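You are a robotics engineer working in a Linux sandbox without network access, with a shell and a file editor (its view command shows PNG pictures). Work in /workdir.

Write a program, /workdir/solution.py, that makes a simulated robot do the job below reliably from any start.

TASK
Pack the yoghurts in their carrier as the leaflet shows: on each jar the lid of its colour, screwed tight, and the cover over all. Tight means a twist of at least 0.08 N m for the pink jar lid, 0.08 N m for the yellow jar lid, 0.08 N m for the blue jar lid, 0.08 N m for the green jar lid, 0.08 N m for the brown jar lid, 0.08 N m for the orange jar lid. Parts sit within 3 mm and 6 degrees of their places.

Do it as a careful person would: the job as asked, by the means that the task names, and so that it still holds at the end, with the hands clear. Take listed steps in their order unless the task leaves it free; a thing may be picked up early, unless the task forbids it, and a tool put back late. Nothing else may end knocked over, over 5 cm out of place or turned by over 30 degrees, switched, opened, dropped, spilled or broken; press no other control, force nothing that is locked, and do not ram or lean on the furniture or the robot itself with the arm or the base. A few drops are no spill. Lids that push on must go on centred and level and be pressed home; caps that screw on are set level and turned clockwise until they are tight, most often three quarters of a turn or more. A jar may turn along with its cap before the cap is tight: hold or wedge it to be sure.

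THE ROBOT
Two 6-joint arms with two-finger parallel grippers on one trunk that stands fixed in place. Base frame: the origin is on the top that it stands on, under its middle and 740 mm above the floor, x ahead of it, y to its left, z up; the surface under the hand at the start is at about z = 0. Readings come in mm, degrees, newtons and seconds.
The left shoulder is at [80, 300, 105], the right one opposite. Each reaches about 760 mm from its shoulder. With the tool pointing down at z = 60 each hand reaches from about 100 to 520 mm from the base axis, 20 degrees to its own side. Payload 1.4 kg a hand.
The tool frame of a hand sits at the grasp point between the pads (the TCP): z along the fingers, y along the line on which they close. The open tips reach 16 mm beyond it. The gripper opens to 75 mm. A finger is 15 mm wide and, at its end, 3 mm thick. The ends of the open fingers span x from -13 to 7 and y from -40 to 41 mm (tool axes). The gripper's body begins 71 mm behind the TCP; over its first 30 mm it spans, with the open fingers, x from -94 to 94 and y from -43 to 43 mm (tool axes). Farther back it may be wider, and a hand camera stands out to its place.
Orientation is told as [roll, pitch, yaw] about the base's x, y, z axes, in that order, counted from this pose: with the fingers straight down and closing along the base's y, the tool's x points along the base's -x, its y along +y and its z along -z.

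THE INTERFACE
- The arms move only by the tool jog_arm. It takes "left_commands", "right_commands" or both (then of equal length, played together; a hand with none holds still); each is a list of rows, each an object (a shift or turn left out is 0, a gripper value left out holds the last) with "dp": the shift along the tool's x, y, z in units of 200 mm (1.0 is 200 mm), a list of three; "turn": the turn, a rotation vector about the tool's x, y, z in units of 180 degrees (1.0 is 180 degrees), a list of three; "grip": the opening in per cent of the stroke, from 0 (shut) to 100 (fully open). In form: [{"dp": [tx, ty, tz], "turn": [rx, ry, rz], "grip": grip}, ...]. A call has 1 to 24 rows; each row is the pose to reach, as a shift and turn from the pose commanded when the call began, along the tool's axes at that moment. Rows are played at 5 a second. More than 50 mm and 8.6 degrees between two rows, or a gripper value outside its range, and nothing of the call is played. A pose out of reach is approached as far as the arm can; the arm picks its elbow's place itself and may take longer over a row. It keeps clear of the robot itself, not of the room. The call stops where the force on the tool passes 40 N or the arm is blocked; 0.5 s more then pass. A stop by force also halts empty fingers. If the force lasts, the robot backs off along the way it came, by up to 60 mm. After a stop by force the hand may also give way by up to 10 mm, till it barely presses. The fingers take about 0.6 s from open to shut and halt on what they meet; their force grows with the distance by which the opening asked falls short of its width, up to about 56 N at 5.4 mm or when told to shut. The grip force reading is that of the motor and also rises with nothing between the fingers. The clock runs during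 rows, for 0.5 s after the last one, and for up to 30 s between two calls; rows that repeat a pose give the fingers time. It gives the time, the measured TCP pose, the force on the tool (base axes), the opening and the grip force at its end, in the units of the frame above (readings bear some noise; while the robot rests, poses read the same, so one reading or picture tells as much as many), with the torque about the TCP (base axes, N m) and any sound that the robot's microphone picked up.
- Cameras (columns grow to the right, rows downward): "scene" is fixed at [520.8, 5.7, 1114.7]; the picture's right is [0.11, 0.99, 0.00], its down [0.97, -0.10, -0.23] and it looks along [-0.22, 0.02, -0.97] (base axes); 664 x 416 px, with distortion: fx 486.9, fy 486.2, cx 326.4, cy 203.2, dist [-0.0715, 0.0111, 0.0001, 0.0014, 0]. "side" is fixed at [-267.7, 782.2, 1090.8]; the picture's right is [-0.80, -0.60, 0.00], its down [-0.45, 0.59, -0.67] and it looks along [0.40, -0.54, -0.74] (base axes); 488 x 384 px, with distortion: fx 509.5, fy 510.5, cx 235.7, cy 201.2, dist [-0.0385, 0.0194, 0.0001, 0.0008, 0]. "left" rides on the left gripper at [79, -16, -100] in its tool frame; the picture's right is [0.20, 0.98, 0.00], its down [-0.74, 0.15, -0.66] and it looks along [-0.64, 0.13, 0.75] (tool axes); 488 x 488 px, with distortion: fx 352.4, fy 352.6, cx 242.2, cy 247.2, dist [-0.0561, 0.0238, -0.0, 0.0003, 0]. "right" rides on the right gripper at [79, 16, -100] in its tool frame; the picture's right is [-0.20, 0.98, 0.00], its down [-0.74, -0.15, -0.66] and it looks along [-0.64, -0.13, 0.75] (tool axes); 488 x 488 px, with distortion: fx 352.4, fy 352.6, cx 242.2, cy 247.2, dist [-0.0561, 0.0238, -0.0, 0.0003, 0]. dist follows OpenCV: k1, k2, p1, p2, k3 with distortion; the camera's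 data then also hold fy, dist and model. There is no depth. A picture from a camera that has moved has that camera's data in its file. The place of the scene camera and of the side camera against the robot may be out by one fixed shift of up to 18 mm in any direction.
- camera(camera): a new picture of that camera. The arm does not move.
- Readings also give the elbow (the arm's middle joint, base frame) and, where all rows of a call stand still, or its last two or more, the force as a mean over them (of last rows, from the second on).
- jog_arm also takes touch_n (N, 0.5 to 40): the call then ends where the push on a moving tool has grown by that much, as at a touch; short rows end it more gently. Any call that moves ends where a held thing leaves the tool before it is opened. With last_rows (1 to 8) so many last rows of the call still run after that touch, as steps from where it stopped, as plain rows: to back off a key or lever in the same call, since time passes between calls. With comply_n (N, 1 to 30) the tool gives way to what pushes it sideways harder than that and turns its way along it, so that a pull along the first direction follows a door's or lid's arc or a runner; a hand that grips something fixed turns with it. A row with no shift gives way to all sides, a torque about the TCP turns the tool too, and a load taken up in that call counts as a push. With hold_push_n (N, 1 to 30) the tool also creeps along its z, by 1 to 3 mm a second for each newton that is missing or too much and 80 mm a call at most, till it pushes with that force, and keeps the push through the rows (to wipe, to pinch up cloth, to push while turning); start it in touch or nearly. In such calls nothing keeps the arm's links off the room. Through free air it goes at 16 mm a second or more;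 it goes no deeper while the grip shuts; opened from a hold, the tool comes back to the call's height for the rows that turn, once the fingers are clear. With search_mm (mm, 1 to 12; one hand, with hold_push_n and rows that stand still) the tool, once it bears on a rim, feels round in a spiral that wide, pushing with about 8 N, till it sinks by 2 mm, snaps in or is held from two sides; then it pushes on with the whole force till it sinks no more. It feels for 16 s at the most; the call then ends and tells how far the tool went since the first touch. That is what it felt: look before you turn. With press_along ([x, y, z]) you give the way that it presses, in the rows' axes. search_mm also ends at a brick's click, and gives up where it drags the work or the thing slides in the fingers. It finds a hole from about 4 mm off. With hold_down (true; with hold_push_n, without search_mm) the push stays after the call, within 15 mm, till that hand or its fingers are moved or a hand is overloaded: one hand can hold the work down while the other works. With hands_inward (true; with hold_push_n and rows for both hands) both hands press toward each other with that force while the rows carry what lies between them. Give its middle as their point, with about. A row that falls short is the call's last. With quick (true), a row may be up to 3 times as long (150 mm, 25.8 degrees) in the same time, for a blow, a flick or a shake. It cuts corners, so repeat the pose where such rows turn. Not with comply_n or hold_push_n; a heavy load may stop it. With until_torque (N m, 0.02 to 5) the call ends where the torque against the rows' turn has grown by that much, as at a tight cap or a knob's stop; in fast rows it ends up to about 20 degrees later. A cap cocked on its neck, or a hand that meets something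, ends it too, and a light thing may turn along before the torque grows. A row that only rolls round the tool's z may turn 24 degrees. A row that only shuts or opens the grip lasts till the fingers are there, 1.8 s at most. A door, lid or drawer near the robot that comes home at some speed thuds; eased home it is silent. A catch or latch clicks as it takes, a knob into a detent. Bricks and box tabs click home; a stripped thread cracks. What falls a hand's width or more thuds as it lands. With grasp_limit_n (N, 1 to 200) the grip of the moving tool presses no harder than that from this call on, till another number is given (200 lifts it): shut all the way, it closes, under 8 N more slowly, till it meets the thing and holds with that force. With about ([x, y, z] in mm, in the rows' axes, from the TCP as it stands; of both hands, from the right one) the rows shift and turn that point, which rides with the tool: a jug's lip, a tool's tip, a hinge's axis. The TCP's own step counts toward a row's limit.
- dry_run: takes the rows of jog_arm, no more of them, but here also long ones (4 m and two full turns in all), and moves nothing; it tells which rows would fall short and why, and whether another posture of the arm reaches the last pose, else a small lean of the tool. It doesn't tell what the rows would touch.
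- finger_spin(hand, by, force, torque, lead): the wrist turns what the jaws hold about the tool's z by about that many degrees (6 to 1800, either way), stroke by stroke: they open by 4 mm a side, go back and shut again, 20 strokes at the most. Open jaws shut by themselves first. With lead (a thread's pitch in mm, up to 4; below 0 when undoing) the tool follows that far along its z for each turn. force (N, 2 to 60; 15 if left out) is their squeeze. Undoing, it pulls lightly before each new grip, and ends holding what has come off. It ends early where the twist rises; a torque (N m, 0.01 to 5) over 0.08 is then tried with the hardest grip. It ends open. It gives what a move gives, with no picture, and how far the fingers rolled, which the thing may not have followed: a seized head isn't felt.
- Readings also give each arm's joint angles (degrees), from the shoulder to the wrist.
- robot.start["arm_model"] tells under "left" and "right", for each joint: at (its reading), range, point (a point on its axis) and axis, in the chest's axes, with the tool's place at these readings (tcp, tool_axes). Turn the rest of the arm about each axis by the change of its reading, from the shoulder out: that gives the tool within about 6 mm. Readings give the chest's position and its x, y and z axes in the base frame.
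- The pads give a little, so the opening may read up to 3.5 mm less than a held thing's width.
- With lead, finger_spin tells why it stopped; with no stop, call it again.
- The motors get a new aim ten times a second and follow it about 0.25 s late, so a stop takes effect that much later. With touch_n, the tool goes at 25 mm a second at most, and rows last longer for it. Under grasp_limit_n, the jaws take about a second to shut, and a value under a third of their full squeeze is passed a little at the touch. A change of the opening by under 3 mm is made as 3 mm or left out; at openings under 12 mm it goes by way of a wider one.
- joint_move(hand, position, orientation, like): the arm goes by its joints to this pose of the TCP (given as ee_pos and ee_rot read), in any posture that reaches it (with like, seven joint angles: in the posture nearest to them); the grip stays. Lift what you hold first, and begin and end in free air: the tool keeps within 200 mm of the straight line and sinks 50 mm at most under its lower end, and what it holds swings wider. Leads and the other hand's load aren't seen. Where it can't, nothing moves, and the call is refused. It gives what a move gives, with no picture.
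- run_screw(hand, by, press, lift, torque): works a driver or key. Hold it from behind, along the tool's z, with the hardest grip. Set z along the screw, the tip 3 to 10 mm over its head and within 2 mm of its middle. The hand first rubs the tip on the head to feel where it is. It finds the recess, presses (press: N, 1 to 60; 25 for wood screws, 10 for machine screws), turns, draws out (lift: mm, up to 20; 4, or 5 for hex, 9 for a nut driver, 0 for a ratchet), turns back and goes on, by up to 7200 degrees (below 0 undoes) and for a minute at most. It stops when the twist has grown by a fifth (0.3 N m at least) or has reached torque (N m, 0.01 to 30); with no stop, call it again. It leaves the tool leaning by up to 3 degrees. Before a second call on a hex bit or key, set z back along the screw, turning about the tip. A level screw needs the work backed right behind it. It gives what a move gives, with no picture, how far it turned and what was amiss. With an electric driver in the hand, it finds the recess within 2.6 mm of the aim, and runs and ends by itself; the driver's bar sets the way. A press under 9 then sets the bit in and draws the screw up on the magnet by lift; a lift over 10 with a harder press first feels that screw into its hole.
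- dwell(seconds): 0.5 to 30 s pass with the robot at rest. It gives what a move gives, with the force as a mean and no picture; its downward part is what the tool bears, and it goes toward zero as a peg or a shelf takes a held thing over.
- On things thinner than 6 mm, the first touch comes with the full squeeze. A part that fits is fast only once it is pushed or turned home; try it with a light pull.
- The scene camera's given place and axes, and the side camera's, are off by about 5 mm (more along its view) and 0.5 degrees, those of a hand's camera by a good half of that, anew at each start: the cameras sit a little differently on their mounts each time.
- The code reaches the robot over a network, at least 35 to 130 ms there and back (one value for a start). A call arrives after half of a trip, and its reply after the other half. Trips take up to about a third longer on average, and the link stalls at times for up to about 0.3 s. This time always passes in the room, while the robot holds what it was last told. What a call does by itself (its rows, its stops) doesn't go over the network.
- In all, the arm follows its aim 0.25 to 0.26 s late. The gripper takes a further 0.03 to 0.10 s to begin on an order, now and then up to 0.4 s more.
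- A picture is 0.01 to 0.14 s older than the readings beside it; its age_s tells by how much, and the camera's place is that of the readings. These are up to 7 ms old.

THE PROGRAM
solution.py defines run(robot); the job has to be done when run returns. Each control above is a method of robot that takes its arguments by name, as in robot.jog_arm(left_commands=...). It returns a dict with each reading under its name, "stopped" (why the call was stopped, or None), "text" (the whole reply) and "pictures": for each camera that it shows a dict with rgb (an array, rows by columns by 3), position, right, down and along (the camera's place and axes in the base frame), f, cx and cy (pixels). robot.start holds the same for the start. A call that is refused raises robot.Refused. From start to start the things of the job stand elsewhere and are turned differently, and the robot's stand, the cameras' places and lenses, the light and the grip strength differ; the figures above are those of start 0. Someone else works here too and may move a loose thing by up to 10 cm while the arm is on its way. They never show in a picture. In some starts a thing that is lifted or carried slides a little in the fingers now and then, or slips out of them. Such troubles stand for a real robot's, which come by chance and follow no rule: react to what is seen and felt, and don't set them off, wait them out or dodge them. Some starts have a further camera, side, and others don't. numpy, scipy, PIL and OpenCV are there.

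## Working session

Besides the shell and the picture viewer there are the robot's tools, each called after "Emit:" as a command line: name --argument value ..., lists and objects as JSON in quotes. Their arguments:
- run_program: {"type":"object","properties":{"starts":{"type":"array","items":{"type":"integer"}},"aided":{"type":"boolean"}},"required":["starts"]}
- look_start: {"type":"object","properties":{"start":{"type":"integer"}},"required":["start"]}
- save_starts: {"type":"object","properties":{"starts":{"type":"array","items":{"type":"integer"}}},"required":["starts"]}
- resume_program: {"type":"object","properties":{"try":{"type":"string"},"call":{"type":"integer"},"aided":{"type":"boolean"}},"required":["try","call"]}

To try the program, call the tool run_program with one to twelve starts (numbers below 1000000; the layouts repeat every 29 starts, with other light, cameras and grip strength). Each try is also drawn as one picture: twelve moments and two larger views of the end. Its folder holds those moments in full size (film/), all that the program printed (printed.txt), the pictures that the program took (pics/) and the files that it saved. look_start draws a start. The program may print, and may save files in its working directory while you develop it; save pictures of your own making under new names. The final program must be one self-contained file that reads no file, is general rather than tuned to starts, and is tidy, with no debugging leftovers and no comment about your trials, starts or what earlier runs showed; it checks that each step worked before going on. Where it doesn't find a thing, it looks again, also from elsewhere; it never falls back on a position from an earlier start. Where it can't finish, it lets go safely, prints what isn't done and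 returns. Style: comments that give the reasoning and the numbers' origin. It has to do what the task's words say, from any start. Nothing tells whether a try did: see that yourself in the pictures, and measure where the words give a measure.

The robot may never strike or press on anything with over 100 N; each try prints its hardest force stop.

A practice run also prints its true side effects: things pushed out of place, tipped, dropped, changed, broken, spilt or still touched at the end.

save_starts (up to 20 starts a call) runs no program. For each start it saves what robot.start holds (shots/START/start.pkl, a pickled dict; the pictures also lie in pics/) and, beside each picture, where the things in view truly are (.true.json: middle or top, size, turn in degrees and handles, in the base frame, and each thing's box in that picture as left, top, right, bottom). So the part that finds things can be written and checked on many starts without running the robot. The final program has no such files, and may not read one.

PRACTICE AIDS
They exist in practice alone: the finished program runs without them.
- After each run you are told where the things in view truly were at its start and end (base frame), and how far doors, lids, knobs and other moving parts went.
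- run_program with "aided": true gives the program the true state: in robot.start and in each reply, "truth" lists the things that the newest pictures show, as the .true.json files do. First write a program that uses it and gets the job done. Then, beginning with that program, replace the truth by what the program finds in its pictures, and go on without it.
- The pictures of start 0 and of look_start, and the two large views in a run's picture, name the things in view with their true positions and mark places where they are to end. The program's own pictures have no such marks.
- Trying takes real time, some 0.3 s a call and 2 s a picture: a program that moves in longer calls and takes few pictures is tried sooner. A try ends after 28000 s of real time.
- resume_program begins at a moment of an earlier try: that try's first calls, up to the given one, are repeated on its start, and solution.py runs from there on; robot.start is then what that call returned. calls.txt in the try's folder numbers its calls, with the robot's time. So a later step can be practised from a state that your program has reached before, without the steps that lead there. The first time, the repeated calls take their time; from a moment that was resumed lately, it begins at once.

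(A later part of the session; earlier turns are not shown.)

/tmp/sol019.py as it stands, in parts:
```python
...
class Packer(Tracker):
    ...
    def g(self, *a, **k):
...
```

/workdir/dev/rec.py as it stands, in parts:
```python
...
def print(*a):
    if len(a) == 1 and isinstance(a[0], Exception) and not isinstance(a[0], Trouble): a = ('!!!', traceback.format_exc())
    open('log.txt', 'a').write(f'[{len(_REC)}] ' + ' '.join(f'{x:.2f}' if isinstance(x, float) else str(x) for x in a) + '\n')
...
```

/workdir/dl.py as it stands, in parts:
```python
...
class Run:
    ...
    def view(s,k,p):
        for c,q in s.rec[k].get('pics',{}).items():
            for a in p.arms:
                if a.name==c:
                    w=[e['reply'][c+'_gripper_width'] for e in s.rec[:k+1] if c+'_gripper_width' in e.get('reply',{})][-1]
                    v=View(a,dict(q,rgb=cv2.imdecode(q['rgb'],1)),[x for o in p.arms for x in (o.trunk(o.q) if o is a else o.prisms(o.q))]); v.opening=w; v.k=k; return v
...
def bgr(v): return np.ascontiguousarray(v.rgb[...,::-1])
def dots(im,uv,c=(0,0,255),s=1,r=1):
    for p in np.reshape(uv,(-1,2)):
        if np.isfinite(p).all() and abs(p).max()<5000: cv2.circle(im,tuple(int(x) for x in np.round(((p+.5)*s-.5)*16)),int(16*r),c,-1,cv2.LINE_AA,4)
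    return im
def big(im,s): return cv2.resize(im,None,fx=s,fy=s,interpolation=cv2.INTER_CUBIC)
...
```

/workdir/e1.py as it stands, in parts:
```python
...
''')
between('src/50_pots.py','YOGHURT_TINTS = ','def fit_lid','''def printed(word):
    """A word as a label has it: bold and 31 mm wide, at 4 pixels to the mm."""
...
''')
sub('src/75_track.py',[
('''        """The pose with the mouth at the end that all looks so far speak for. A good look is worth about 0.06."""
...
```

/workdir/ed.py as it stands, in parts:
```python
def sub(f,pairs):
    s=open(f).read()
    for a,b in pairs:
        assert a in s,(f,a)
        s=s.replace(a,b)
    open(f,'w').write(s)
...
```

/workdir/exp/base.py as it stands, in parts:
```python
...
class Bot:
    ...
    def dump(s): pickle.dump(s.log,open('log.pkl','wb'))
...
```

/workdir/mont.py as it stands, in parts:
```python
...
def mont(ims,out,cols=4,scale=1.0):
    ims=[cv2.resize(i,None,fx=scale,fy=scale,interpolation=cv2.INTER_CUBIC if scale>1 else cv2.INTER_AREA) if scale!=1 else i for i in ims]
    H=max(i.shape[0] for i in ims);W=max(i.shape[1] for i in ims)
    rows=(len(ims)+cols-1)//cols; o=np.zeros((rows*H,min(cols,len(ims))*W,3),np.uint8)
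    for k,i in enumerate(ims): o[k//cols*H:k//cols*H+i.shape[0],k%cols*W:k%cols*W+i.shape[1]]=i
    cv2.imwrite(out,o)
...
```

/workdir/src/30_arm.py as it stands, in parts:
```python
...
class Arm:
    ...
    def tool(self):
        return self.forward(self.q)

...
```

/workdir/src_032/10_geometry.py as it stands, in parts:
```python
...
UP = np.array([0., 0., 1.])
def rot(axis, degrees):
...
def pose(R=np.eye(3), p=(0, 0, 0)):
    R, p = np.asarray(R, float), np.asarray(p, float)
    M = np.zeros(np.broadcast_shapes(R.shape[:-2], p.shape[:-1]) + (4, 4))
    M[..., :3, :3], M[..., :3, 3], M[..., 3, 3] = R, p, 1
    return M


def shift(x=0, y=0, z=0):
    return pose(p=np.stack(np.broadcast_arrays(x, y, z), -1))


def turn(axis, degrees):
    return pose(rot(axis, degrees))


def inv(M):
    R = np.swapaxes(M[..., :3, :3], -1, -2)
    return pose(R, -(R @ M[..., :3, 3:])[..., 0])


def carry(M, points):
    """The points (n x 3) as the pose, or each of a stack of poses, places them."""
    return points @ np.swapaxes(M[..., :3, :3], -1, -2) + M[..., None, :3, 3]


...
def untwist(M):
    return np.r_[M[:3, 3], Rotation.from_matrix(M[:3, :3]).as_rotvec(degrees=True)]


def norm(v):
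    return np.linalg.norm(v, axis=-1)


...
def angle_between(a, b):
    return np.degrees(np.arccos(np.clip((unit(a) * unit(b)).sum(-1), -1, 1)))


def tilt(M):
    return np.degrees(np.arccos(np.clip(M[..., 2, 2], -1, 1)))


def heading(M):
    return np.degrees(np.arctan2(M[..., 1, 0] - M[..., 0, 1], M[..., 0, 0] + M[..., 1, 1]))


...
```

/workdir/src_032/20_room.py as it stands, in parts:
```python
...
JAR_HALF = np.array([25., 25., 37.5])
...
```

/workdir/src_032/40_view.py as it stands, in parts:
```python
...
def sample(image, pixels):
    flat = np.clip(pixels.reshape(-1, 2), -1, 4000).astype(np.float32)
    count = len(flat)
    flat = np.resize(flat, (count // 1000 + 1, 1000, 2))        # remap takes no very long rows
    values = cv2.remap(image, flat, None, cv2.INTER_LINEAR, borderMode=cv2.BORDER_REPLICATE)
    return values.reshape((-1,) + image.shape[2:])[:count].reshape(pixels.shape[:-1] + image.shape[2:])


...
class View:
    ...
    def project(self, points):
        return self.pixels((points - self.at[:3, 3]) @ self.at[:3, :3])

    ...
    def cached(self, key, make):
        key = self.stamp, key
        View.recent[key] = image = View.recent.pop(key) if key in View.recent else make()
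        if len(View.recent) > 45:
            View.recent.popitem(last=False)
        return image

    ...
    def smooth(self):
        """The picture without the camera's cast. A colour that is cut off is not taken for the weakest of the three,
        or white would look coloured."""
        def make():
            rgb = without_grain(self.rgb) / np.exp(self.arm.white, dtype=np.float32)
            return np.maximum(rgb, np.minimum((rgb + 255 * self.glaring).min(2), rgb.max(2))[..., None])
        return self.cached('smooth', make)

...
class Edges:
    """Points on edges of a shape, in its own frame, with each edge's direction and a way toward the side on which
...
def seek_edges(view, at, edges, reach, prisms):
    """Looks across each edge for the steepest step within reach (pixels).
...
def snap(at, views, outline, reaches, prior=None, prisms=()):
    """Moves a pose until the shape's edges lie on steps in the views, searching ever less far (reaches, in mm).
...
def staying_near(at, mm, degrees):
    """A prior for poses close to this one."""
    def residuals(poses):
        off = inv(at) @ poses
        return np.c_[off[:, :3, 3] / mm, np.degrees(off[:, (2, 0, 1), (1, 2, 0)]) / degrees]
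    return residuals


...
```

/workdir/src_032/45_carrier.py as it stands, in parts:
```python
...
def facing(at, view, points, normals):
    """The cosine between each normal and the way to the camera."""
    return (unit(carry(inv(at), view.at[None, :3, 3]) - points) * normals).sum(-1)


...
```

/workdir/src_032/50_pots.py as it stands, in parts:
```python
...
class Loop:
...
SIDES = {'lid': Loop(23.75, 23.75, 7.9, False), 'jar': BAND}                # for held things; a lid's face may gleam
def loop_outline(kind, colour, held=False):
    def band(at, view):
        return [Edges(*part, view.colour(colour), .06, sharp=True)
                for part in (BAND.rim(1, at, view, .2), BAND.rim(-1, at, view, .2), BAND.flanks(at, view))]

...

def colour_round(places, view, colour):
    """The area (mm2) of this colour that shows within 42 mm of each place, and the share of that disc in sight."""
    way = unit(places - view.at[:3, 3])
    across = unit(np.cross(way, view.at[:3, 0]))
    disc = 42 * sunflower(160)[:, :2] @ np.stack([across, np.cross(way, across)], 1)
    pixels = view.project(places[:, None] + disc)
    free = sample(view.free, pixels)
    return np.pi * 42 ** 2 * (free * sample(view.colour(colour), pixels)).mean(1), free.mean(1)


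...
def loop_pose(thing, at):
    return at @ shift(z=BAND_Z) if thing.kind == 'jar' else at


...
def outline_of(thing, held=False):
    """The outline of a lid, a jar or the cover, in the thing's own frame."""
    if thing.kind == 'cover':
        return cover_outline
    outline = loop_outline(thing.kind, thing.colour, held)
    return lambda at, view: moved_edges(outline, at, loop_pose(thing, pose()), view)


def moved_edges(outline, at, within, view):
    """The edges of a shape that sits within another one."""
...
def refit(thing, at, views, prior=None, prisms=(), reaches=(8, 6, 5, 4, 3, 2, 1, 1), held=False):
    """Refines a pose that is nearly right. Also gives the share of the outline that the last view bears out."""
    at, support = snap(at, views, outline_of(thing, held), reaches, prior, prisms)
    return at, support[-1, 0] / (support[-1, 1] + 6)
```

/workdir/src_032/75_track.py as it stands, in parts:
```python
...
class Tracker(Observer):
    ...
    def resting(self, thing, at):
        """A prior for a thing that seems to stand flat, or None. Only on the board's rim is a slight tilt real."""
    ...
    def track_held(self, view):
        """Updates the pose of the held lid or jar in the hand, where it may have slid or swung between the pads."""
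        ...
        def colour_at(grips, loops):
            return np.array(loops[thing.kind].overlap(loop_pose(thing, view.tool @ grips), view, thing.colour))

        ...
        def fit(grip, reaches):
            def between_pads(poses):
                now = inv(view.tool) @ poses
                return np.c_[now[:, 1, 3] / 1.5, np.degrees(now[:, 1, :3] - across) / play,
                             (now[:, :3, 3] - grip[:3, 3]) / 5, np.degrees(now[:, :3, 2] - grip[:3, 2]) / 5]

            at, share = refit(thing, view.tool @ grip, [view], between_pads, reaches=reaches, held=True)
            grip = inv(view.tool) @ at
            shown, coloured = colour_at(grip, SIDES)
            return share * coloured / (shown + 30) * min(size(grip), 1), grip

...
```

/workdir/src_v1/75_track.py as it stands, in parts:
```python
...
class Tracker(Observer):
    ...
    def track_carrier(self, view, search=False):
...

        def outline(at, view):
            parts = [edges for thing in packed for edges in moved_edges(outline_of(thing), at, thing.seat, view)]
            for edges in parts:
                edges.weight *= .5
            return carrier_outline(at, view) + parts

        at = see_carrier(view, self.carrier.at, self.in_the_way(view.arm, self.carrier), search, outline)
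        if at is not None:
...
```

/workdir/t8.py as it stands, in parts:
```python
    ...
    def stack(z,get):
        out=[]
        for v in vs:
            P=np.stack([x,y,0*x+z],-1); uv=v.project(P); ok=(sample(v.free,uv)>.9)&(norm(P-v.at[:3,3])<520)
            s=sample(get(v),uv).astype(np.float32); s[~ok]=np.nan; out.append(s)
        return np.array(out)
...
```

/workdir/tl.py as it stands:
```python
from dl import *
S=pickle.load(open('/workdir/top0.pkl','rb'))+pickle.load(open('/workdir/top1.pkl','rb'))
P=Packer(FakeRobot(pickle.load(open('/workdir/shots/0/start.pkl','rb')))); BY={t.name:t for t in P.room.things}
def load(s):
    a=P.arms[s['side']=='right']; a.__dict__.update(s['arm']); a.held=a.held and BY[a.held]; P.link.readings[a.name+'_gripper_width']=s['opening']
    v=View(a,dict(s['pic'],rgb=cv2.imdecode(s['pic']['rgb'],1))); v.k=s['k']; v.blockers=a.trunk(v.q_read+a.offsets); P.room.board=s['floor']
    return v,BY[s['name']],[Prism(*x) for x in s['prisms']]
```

View /workdir/m260.png

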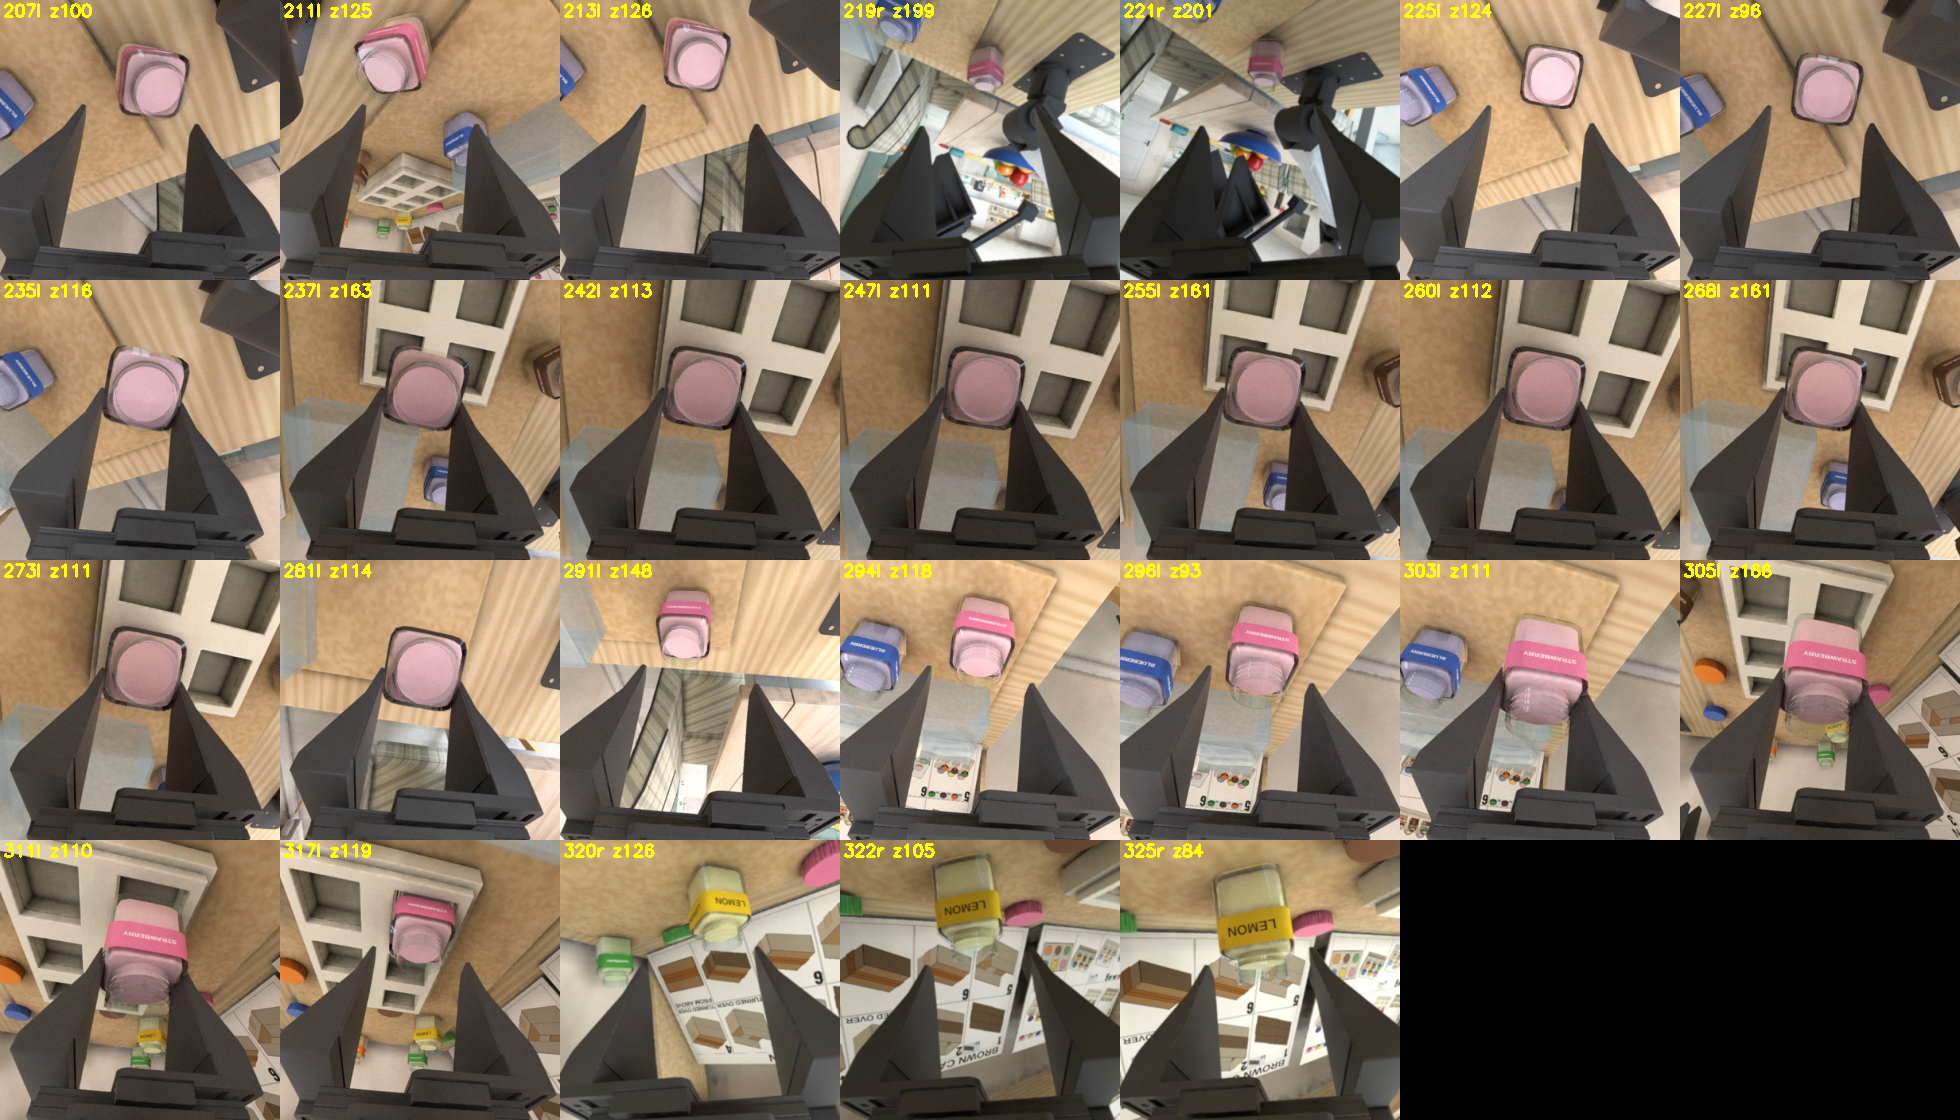

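```bash
cd /workdir && cat > x31.py <<'E'
from tl import *
IN=Loop(22.7,7.7,0,False)
def ring(at,v):
    L=v.cached('L',lambda:np.log(v.smooth.mean(2)+15))
    return [Edges(IN.ring+17*UP,np.cross(IN.normals,UP),-IN.normals,L,.15)]
hs=np.arange(20,40,2.); g=np.arange(-120,121)/4; X,Y=np.meshgrid(g,g); acc=np.zeros((len(hs),)+X.shape); n=0; sh=[]
for s in S:
    if s['held'] or not 10<s['ang']<27 or not s['truth'] or s['truth']['tilt']>1 or tilt(s['at'])>6: continue
    v,t,pr=load(s); at0=pose(rot(2,heading(s['at'])),s['at'][:3,3])
    at,sup=snap(at0,[v],ring,(8,6,4,3,2,1,1),staying_near(at0,4,.3),pr); sh.append(sup[0,0]/(sup[0,1]+6))
    if sh[-1]<.6: continue
    c=(inv(at)@v.at)[:2,3]; at=at@turn(2,np.degrees(np.arctan2(c[1],c[0]))+90)
    L=np.log(v.smooth.mean(2)+15)
    for i,h in enumerate(hs):
        im=sample(L,v.project(carry(at,np.stack([X,Y,h+0*X],-1).reshape(-1,3)))).reshape(X.shape); acc[i]+=im-im[100:140,100:140].mean()
    n+=1
print(n,np.sort(sh).round(2)); ims=[]
for i,h in enumerate(hs):
    im=cv2.cvtColor(np.clip(200+acc[i]/n*290,0,255).astype(np.uint8),cv2.COLOR_GRAY2BGR); cv2.putText(im,f'{h}',(3,16),0,.55,(0,255,255),2); ims.append(im)
    a=acc[i]/n; col=a[:,110:130].mean(1); row=a[110:130].mean(0)
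    d=np.gradient(col)*4; e=np.gradient(row)*4
    f=lambda d,lo,hi,sg:(lambda m:(float(g[m][np.argmax(sg*d[m])]),float(round((sg*d[m]).max(),2))))((g>lo)&(g<hi))
    print(h,'far',f(d,12,19.5,-1),'near',f(d,-20,-12,1),'side',f(e,12,20,-1),f(e,-20,-12,1))
mont(ims,'m261.png',5)
E
python3 x31.py
```

```text
75 [0.   0.   0.   0.   0.   0.   0.   0.   0.   0.   0.31 0.36 0.44 0.45 0.45 0.47 0.47 0.5  0.5  0.5  0.53 0.56 0.56 0.56 0.58 0.6  0.6  0.63 0.63 0.63 0.64 0.65 0.65 0.65 0.65 0.66 0.66 0.66 0.66 0.66 0.66 0.66 0.68
 0.68 0.68 0.68 0.68 0.68 0.68 0.68 0.68 0.68 0.68 0.68 0.69 0.69 0.69 0.69 0.69 0.69 0.69 0.71 0.71 0.71 0.71 0.71 0.71 0.71 0.73 0.73 0.73 0.73 0.73 0.73 0.73 0.73 0.73 0.74 0.74 0.74 0.74 0.74 0.74 0.74 0.74 0.74
 0.74 0.74 0.74 0.76 0.76 0.76 0.76 0.76 0.76 0.77 0.77 0.77 0.77 0.79 0.79 0.79]
20.0 far (19.25, 0.02) near (-17.5, 0.08) side (17.5, 0.14) (-17.25, 0.11)
22.0 far (19.25, 0.12) near (-18.0, 0.07) side (17.5, 0.15) (-17.25, 0.12)
24.0 far (19.0, 0.44) near (-18.0, 0.07) side (17.5, 0.16) (-17.25, 0.13)
26.0 far (17.75, 0.46) near (-18.5, 0.07) side (17.25, 0.17) (-17.25, 0.14)
28.0 far (16.25, 0.43) near (-18.5, 0.07) side (17.25, 0.17) (-17.0, 0.14)
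30.0 far (15.0, 0.42) near (-19.0, 0.07) side (17.0, 0.14) (-19.75, 0.13)
32.0 far (13.75, 0.4) near (-19.25, 0.06) side (16.5, 0.1) (-19.75, 0.17)
34.0 far (12.25, 0.4) near (-19.5, 0.05) side (18.0, 0.11) (-18.25, 0.19)
36.0 far (13.75, 0.06) near (-16.5, 0.05) side (18.0, 0.12) (-18.0, 0.24)
38.0 far (17.75, 0.07) near (-17.0, 0.08) side (17.75, 0.13) (-17.75, 0.27)
```

View /workdir/m261.png

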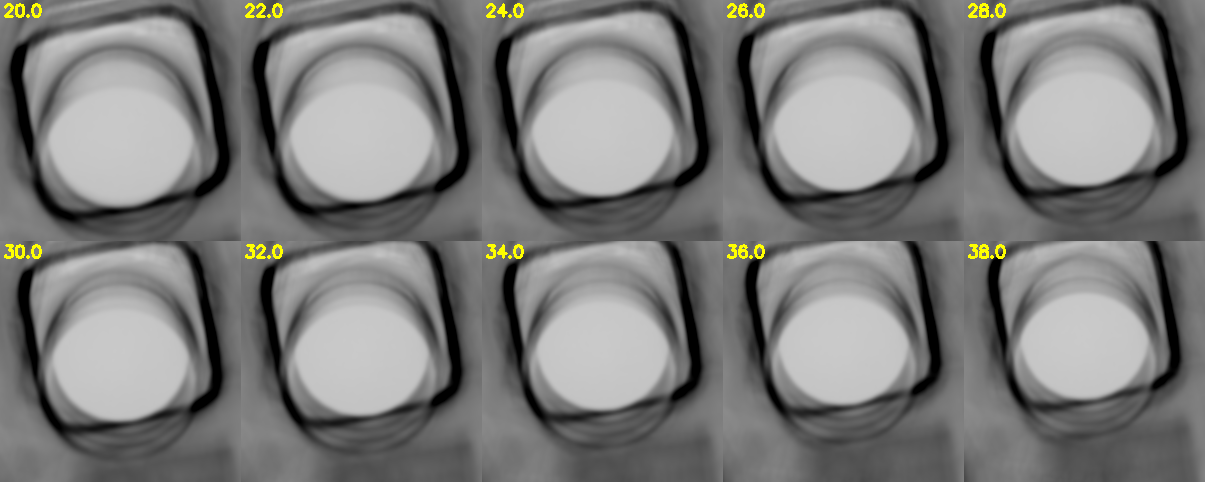

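```bash
cd /workdir && grep -n "def facing" -A5 src/*.py && rm -rf src_033 && cp -r src src_033 && cat > e6.py <<'E'
from ed import *
sub('src/50_pots.py',[
('''def colour_round(places, view, colour):
''','''SHOULDER, NECK = Loop(22.7, 7.7, 0, False), Loop(17.4, 17.4, 0, False)      # the yoghurt's, as fitted to pictures


def over_mouth(at, view):
    return angle_between(view.at[:3, 3] - at[:3, 3], at[:3, 2]) < 30


def mouth_outline(at, view):
    """From over its mouth a jar shows little of its band. But the yoghurt's shoulder stands out against the label's
    dark inside, and its top makes a disc in the neck, which the mouth cuts off on the near side."""
    near = facing(at, view, NECK.ring, NECK.normals) > 0
    return [Edges(loop.ring + np.outer(z, UP), np.cross(loop.normals, UP), -loop.normals, view.lightness, least, weight)
            for loop, z, least, weight in ((SHOULDER, 17, .15, .7), (NECK, np.where(near, JAR_HALF[2], 26.7), .05, .5))]


def colour_round(places, view, colour):
'''),
('''    outline = loop_outline(thing.kind, thing.colour, held)
    return lambda at, view: moved_edges(outline, at, loop_pose(thing, pose()), view)
''','''
    def outline(at, view):
        parts = moved_edges(loop_outline(thing.kind, thing.colour, held), at, loop_pose(thing, pose()), view)
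        return parts + (mouth_outline(at, view) if shows_mouth(thing, at, view) else [])

    return outline
'''),
('''def over_mouth(at, view):
    return angle_between(view.at[:3, 3] - at[:3, 3], at[:3, 2]) < 30
''','''def shows_mouth(thing, at, view):
    return thing.kind == 'jar' and thing.seat is None and angle_between(view.at[:3, 3] - at[:3, 3], at[:3, 2]) < 30
'''),
])
sub('src/75_track.py',[
('''            shown, coloured = colour_at(grip, SIDES)
''','''            shown, coloured = colour_at(grip, SIDES) + 300 * shows_mouth(thing, at, view)
'''),
])
E
python3 e6.py && cat > x32.py <<'E'
from tl import *
import sys
R=[]
for i,s in enumerate(S):
    v,t,pr=load(s); t.seat=None
    if s['held']:
        g=v.arm.grip
        if s['tag'].endswith('look_at_work') and s['ang']>34: continue
        ok=P.track_held(v); R.append((i,ok,v.tool@v.arm.grip))
    elif sample(v.free,v.project(s['at'][None,:3,3]))[0]>.9 and s['ang']<36:
        at,share=refit(t,s['at'],[v],P.resting(t,s['at']) or staying_near(s['at'],5,3),pr); fs=[]
        for way in (0,120,240):
            a=shift(*(45*rot(2,way)[:,0]))@s['at']; fs.append(refit(t,a,[v],P.resting(t,a) or staying_near(a,5,3),pr)[1])
        R.append((i,share,at,max(fs)))
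pickle.dump(R,open(sys.argv[1],'wb'))
E
(SRC=/workdir/src_033 python3 x32.py /tmp/old.pkl & python3 x32.py /tmp/new.pkl; wait); cat > x33.py <<'E'
from tl import *
O,N=(pickle.load(open(f'/tmp/{n}.pkl','rb')) for n in('old','new'))
print('loose')
for lo,hi in((0,10),(10,15),(15,20),(20,25),(25,30),(30,36)):
    z=[(o,n) for o,n in zip(O,N) if not S[o[0]]['held'] and lo<=S[o[0]]['ang']<hi]
    d=np.array([untwist(inv(S[o[0]]['at'])@n[2]) for o,n in z]); dd=np.array([untwist(inv(o[2])@n[2]) for o,n in z if o[1]>.6] or [np.zeros(6)])
    print(lo,hi,len(z),'old ok',sum(o[1]>.45 for o,n in z),'new ok',sum(n[1]>.45 for o,n in z),'new share pct',np.percentile([n[1] for o,n in z],[0,10,50]).round(2),'false old/new',round(max(o[3] for o,n in z),2),np.sort([n[3] for o,n in z])[-3:].round(2),'| moved',abs(d).mean(0).round(1),'vs old mean',dd.mean(0).round(1),'max',abs(dd).max(0).round(1))
for o,n in zip(O,N):
    s=S[o[0]]
    if not s['held'] and n[1]<.5: print('  low',o[0],s['run'],s['k'],s['name'],s['tag'][-12:],round(s['ang']),round(o[1],2),round(n[1],2))
print('held')
for o,n in zip(O,N):
    s=S[o[0]]
    if s['held']:
        d=untwist(inv(o[2])@n[2])
        if o[1]!=n[1] or not n[1] or norm(d)>1.5: print(o[0],s['run'],s['k'],s['name'],s['tag'][-12:],round(s['ang']),o[1],n[1],d.round(1),'tilt old/new/true',round(tilt(o[2])),round(tilt(n[2])),s['truth'] and s['truth']['tilt'])
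E
python3 x33.py
```

```text
src/45_carrier.py:18:def facing(at, view, points, normals):
src/45_carrier.py-19-    """The cosine between each normal and the way to the camera."""
src/45_carrier.py-20-    return (unit(carry(inv(at), view.at[None, :3, 3]) - points) * normals).sum(-1)
src/45_carrier.py-21-
src/45_carrier.py-22-
src/45_carrier.py-23-def carrier_outline(at, view):
loose
0 10 19 old ok 0 new ok 17 new share pct [0.4  0.48 0.62] false old/new 0.14 [0.13 0.14 0.16] | moved [2.9 2.4 1.4 0.6 0.5 0.6] vs old mean [0. 0. 0. 0. 0. 0.] max [0. 0. 0. 0. 0. 0.]
10 15 25 old ok 1 new ok 24 new share pct [0.4  0.47 0.58] false old/new 0.4 [0.14 0.16 0.18] | moved [2.1 1.7 1.8 0.3 0.5 0.7] vs old mean [0. 0. 0. 0. 0. 0.] max [0. 0. 0. 0. 0. 0.]
15 20 31 old ok 3 new ok 30 new share pct [0.45 0.56 0.68] false old/new 0.5 [0.22 0.23 0.28] | moved [1.4 1.2 1.4 0.6 0.8 0.4] vs old mean [0. 0. 0. 0. 0. 0.] max [0. 0. 0. 0. 0. 0.]
20 25 32 old ok 17 new ok 30 new share pct [0.44 0.54 0.69] false old/new 0.28 [0.17 0.18 0.18] | moved [1.2 1.2 3.3 1.1 0.5 0.6] vs old mean [ 0.3  0.1  0.2  0.2  0.1 -0. ] max [1.1 1.2 3.9 1.4 0.4 0.9]
25 30 87 old ok 69 new ok 75 new share pct [0.3  0.38 0.68] false old/new 0.62 [0.21 0.22 0.24] | moved [1.  1.  2.5 0.6 0.5 0.7] vs old mean [-0.  -0.  -0.1  0.   0.   0.1] max [ 3.7  2.2 10.9  2.6  1.6  7.7]
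30 36 9 old ok 8 new ok 9 new share pct [0.69 0.7  0.71] false old/new 0.76 [0.12 0.14 0.24] | moved [1.2 0.7 1.4 1.  0.5 0.3] vs old mean [-0.  0. -0. -0.  0.  0.] max [0.  0.  0.  0.  0.  0.1]
  low 8 021_start36 97 pink jar k/fetch/take 26 0.51 0.37
  low 10 021_start36 110 pink jar k/fetch/take 30 0.71 0.48
  low 13 021_start36 354 brown jar k/fetch/take 26 0.62 0.41
  low 14 021_start36 356 brown jar k/fetch/take 29 0.71 0.35
  low 23 021_start41 199 brown jar k/fetch/take 6 0.0 0.5
  low 25 021_start41 212 brown jar k/fetch/take 14 0.0 0.45
  low 26 021_start41 223 brown jar k/fetch/take 6 0.0 0.43
  low 27 021_start41 225 brown jar k/fetch/take 6 0.0 0.4
  low 33 022_start46 261 orange jar k/fetch/take 28 0.49 0.41
  low 42 022_start51 209 pink jar k/fetch/take 20 0.4 0.47
  low 43 022_start51 211 pink jar k/fetch/take 23 0.32 0.45
  low 61 022_start65 75 pink jar k/fetch/take 29 0.38 0.34
  low 70 024_start101 76 pink jar k/fetch/take 28 0.4 0.36
  low 97 024_start89 76 pink jar k/fetch/take 28 0.52 0.35
  low 138 032_start1013 209 brown jar k/fetch/take 27 0.57 0.3
  low 236 021_start39 399 brown jar ack/seat_jar 26 0.41 0.39
  low 271 022_start50 90 pink jar k/fetch/take 28 0.59 0.33
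  low 311 024_start100 209 pink jar k/fetch/take 14 0.0 0.46
  low 313 024_start100 224 pink jar k/fetch/take 14 0.14 0.48
  low 324 024_start100 281 pink jar k/fetch/take 18 0.0 0.45
  low 388 032_start1061 234 orange jar k/fetch/take 27 0.74 0.37
  low 397 032_start299 230 brown jar k/fetch/take 11 0.0 0.49
  low 398 032_start299 239 brown jar k/fetch/take 12 0.0 0.48
  low 400 034_start406 96 pink jar k/fetch/take 22 0.25 0.44
  low 437 034_start416 108 pink jar k/fetch/take 12 0.0 0.4
  low 441 034_start416 133 pink jar k/fetch/take 27 0.65 0.37
held
28 021_start41 231 brown jar k/fetch/take 11 False False [0. 0. 0. 0. 0. 0.] tilt old/new/true 18 18 18
34 022_start46 269 orange jar k/fetch/take 21 False False [0. 0. 0. 0. 0. 0.] tilt old/new/true 22 22 22
44 022_start51 217 pink jar k/fetch/take 29 False True [-5.1 -0.3 -2.4  7.1  1.3  2.2] tilt old/new/true 25 18 18
49 022_start53 106 pink jar k/fetch/take 21 False False [0. 0. 0. 0. 0. 0.] tilt old/new/true 18 18 16
75 024_start101 108 pink jar k/fetch/take 22 False True [-0.2  2.2 -0.7  1.3  0.7  0.1] tilt old/new/true 1 2 0
76 024_start101 110 pink jar look_at_work 22 False True [-0.   1.3 -1.2  0.5  0.5  0.7] tilt old/new/true 4 4 6
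77 024_start101 114 pink jar look_at_work 22 False True [ 0.2  1.7 -0.6  0.8  0.2  0.3] tilt old/new/true 1 1 1
89 024_start109 193 pink jar k/fetch/take 22 False False [0. 0. 0. 0. 0. 0.] tilt old/new/true 12 12 18
112 024_start89 289 brown jar k/fetch/take 10 False True [-1.1  0.4 -0.8  1.2  1.   1. ] tilt old/new/true 2 0 2
132 032_start1013 99 pink jar look_at_work 31 True True [ 1.  -0.1 -3.4 -0.3  0.5  0.1] tilt old/new/true 3 2 3
133 032_start1013 101 pink jar look_at_work 28 True True [ 1.  -0.  -3.3 -0.3  0.4  0. ] tilt old/new/true 1 1 0
139 032_start1013 215 brown jar k/fetch/take 21 False False [0. 0. 0. 0. 0. 0.] tilt old/new/true 88 88 89
148 032_start1067 109 yellow jar k/fetch/take 21 False True [ 0.5 -0.3 -2.5  0.1  0.3 -0.2] tilt old/new/true 20 20 20
176 034_start407 125 pink jar k/fetch/take 21 False True [-0.8 -0.1 -2.3  1.   0.3 -0.1] tilt old/new/true 0 1 0
177 034_start407 128 pink jar look_at_work 21 False False [0. 0. 0. 0. 0. 0.] tilt old/new/true 3 3 3
178 034_start407 133 pink jar look_at_work 21 False True [-0.8 -0.1 -1.5  0.7  0.3  0.2] tilt old/new/true 1 1 1
197 034_start418 240 brown jar k/fetch/take 11 False True [-1.2 -0.   4.1 -3.1 -0.9 -0.2] tilt old/new/true 15 18 17
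204 021_start29 86 pink jar k/fetch/take 23 True True [-1.3  0.7 -7.2  0.5 -0.9  0.2] tilt old/new/true 89 89 90
226 021_start39 114 pink jar k/fetch/take 23 False True [-2.8 -9.4  0.8 -0.6  1.  -7.8] tilt old/new/true 0 1 1
255 022_start42 557 pink jar k/fetch/take 10 False True [ 3.2 -0.2  0.   0.1  0.6  0.2] tilt old/new/true 89 89 88
256 022_start42 560 pink jar look_at_work 10 False True [ 3.  -0.1  0.2  0.1  1.3  0.2] tilt old/new/true 3 3 4
257 022_start42 565 pink jar look_at_work 10 False True [ 3.1 -0.1  0.3  0.1  1.3  0.1] tilt old/new/true 0 1 1
266 022_start47 283 brown jar k/fetch/take 25 False False [0. 0. 0. 0. 0. 0.] tilt old/new/true 0 0 1
299 024_start100 142 pink jar k/fetch/take 9 False True [-4.1  0.3 -2.2  0.1  2.5 -0.3] tilt old/new/true 88 90 88
300 024_start100 145 pink jar look_at_work 9 False True [-3.7  0.1 -1.5  0.   1.4 -0.2] tilt old/new/true 4 4 5
301 024_start100 150 pink jar look_at_work 9 False False [0. 0. 0. 0. 0. 0.] tilt old/new/true 1 1 0
302 024_start100 153 pink jar look_at_work 9 False False [0. 0. 0. 0. 0. 0.] tilt old/new/true 1 1 1
303 024_start100 157 pink jar look_at_work 9 False True [-2.6  0.2  5.6 -0.2 -0.1 -0.2] tilt old/new/true 3 3 4
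304 024_start100 162 pink jar look_at_work 9 False False [0. 0. 0. 0. 0. 0.] tilt old/new/true 1 1 0
305 024_start100 165 pink jar look_at_work 9 False False [0. 0. 0. 0. 0. 0.] tilt old/new/true 2 2 2
306 024_start100 169 pink jar look_at_work 9 False True [-2.5  0.1  5.8 -0.2 -0.3 -0.2] tilt old/new/true 3 3 4
307 024_start100 174 pink jar look_at_work 9 False False [0. 0. 0. 0. 0. 0.] tilt old/new/true 1 1 0
308 024_start100 177 pink jar look_at_work 9 False False [0. 0. 0. 0. 0. 0.] tilt old/new/true 2 2 2
314 024_start100 231 pink jar k/fetch/take 9 False True [0.9 1.2 0.3 0.  0.6 0.2] tilt old/new/true 88 88 88
315 024_start100 233 pink jar look_at_work 9 False True [-0.1  4.1  2.9  3.6  0.1 -0. ] tilt old/new/true 4 6 5
316 024_start100 238 pink jar look_at_work 9 False True [ 0.  -2.2 11.8 -9.6 -0.1 -0. ] tilt old/new/true 2 10 1
317 024_start100 241 pink jar look_at_work 9 False False [0. 0. 0. 0. 0. 0.] tilt old/new/true 1 1 2
318 024_start100 245 pink jar look_at_work 9 False False [0. 0. 0. 0. 0. 0.] tilt old/new/true 3 3 4
319 024_start100 249 pink jar look_at_work 9 False False [0. 0. 0. 0. 0. 0.] tilt old/new/true 2 2 1
320 024_start100 252 pink jar look_at_work 9 False False [0. 0. 0. 0. 0. 0.] tilt old/new/true 1 1 2
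321 024_start100 256 pink jar look_at_work 9 False False [0. 0. 0. 0. 0. 0.] tilt old/new/true 3 3 4
322 024_start100 260 pink jar look_at_work 9 False False [0. 0. 0. 0. 0. 0.] tilt old/new/true 1 1 0
323 024_start100 263 pink jar look_at_work 9 False False [0. 0. 0. 0. 0. 0.] tilt old/new/true 2 2 2
332 024_start100 490 pink jar k/fetch/take 9 False True [ 0.4  0.3 -0.8 -0.   1.2 -0.2] tilt old/new/true 87 89 87
333 024_start100 492 pink jar look_at_work 9 False True [ 0.7  0.1 -0.8 -0.1  0.5 -0.3] tilt old/new/true 4 4 4
334 024_start100 497 pink jar look_at_work 9 False True [ 0.9 -0.1 -0.1 -0.2 -0.1 -0.2] tilt old/new/true 0 0 1
338 024_start106 127 pink jar k/fetch/take 21 False True [-0.5  0.5 -4.1 -0.4  1.  -0.3] tilt old/new/true 88 89 89
389 032_start1061 241 orange jar k/fetch/take 20 False False [0. 0. 0. 0. 0. 0.] tilt old/new/true 22 22 22
403 034_start406 118 pink jar k/fetch/take 26 False False [0. 0. 0. 0. 0. 0.] tilt old/new/true 5 5 19
423 034_start408 255 brown jar k/fetch/take 9 False True [ 0.3 -0.6 -0.3 -1.2  1.4 -1.3] tilt old/new/true 1 1 1
439 034_start416 117 pink jar k/fetch/take 22 False True [-2.2  1.7 -0.4  1.2  0.9 -1.3] tilt old/new/true 0 2 0
```

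```bash
cd /workdir && cat > x34.py <<'E'
from tl import *
N={n[0]:n for n in pickle.load(open('/tmp/new.pkl','rb'))}; ims=[]
for i in map(int,sys.argv[2:]):
    s=S[i]; v,t,pr=load(s); t.seat=None; at=N[i][2]; Z=3; im=big(bgr(v),Z); far=max(v.focal[0]/norm(at[:3,3]-v.at[:3,3]),2); txt=''
    for e in outline_of(t,s['held'])(at,v):
        if not len(e.points): continue
        pts,st,nm,good=seek_edges(v,at,e,far,[] if s['held'] else pr); uv=v.project(carry(at,pts)); ok=good&(abs(((uv-st)*nm).sum(-1))<.6*far)
        dots(im,uv[ok],(0,200,0),Z,1.6); dots(im,uv[~ok],(0,0,255),Z,1.6); txt+=f' {ok.sum()}/{len(ok)}'
    c=v.project(carry(at,np.array([[0,0,17.]])))[0]*Z; h=45*v.focal[0]/norm(at[:3,3]-v.at[:3,3])*Z*.85
    M=np.array([[160/h,0,160-c[0]*160/h],[0,160/h,160-c[1]*160/h]]); o=cv2.warpAffine(im,M,(320,320),flags=cv2.INTER_AREA); cv2.putText(o,f'{i}{txt}',(3,16),0,.45,(0,255,255),1); ims.append(o)
mont(ims,sys.argv[1],6)
E
python3 x34.py m262.png 8 14 27 61 97 138 271 388 437 441 28 34 49 89 139 177 266 301 316 320 389 403 226 204
```

```text
(no output)
```

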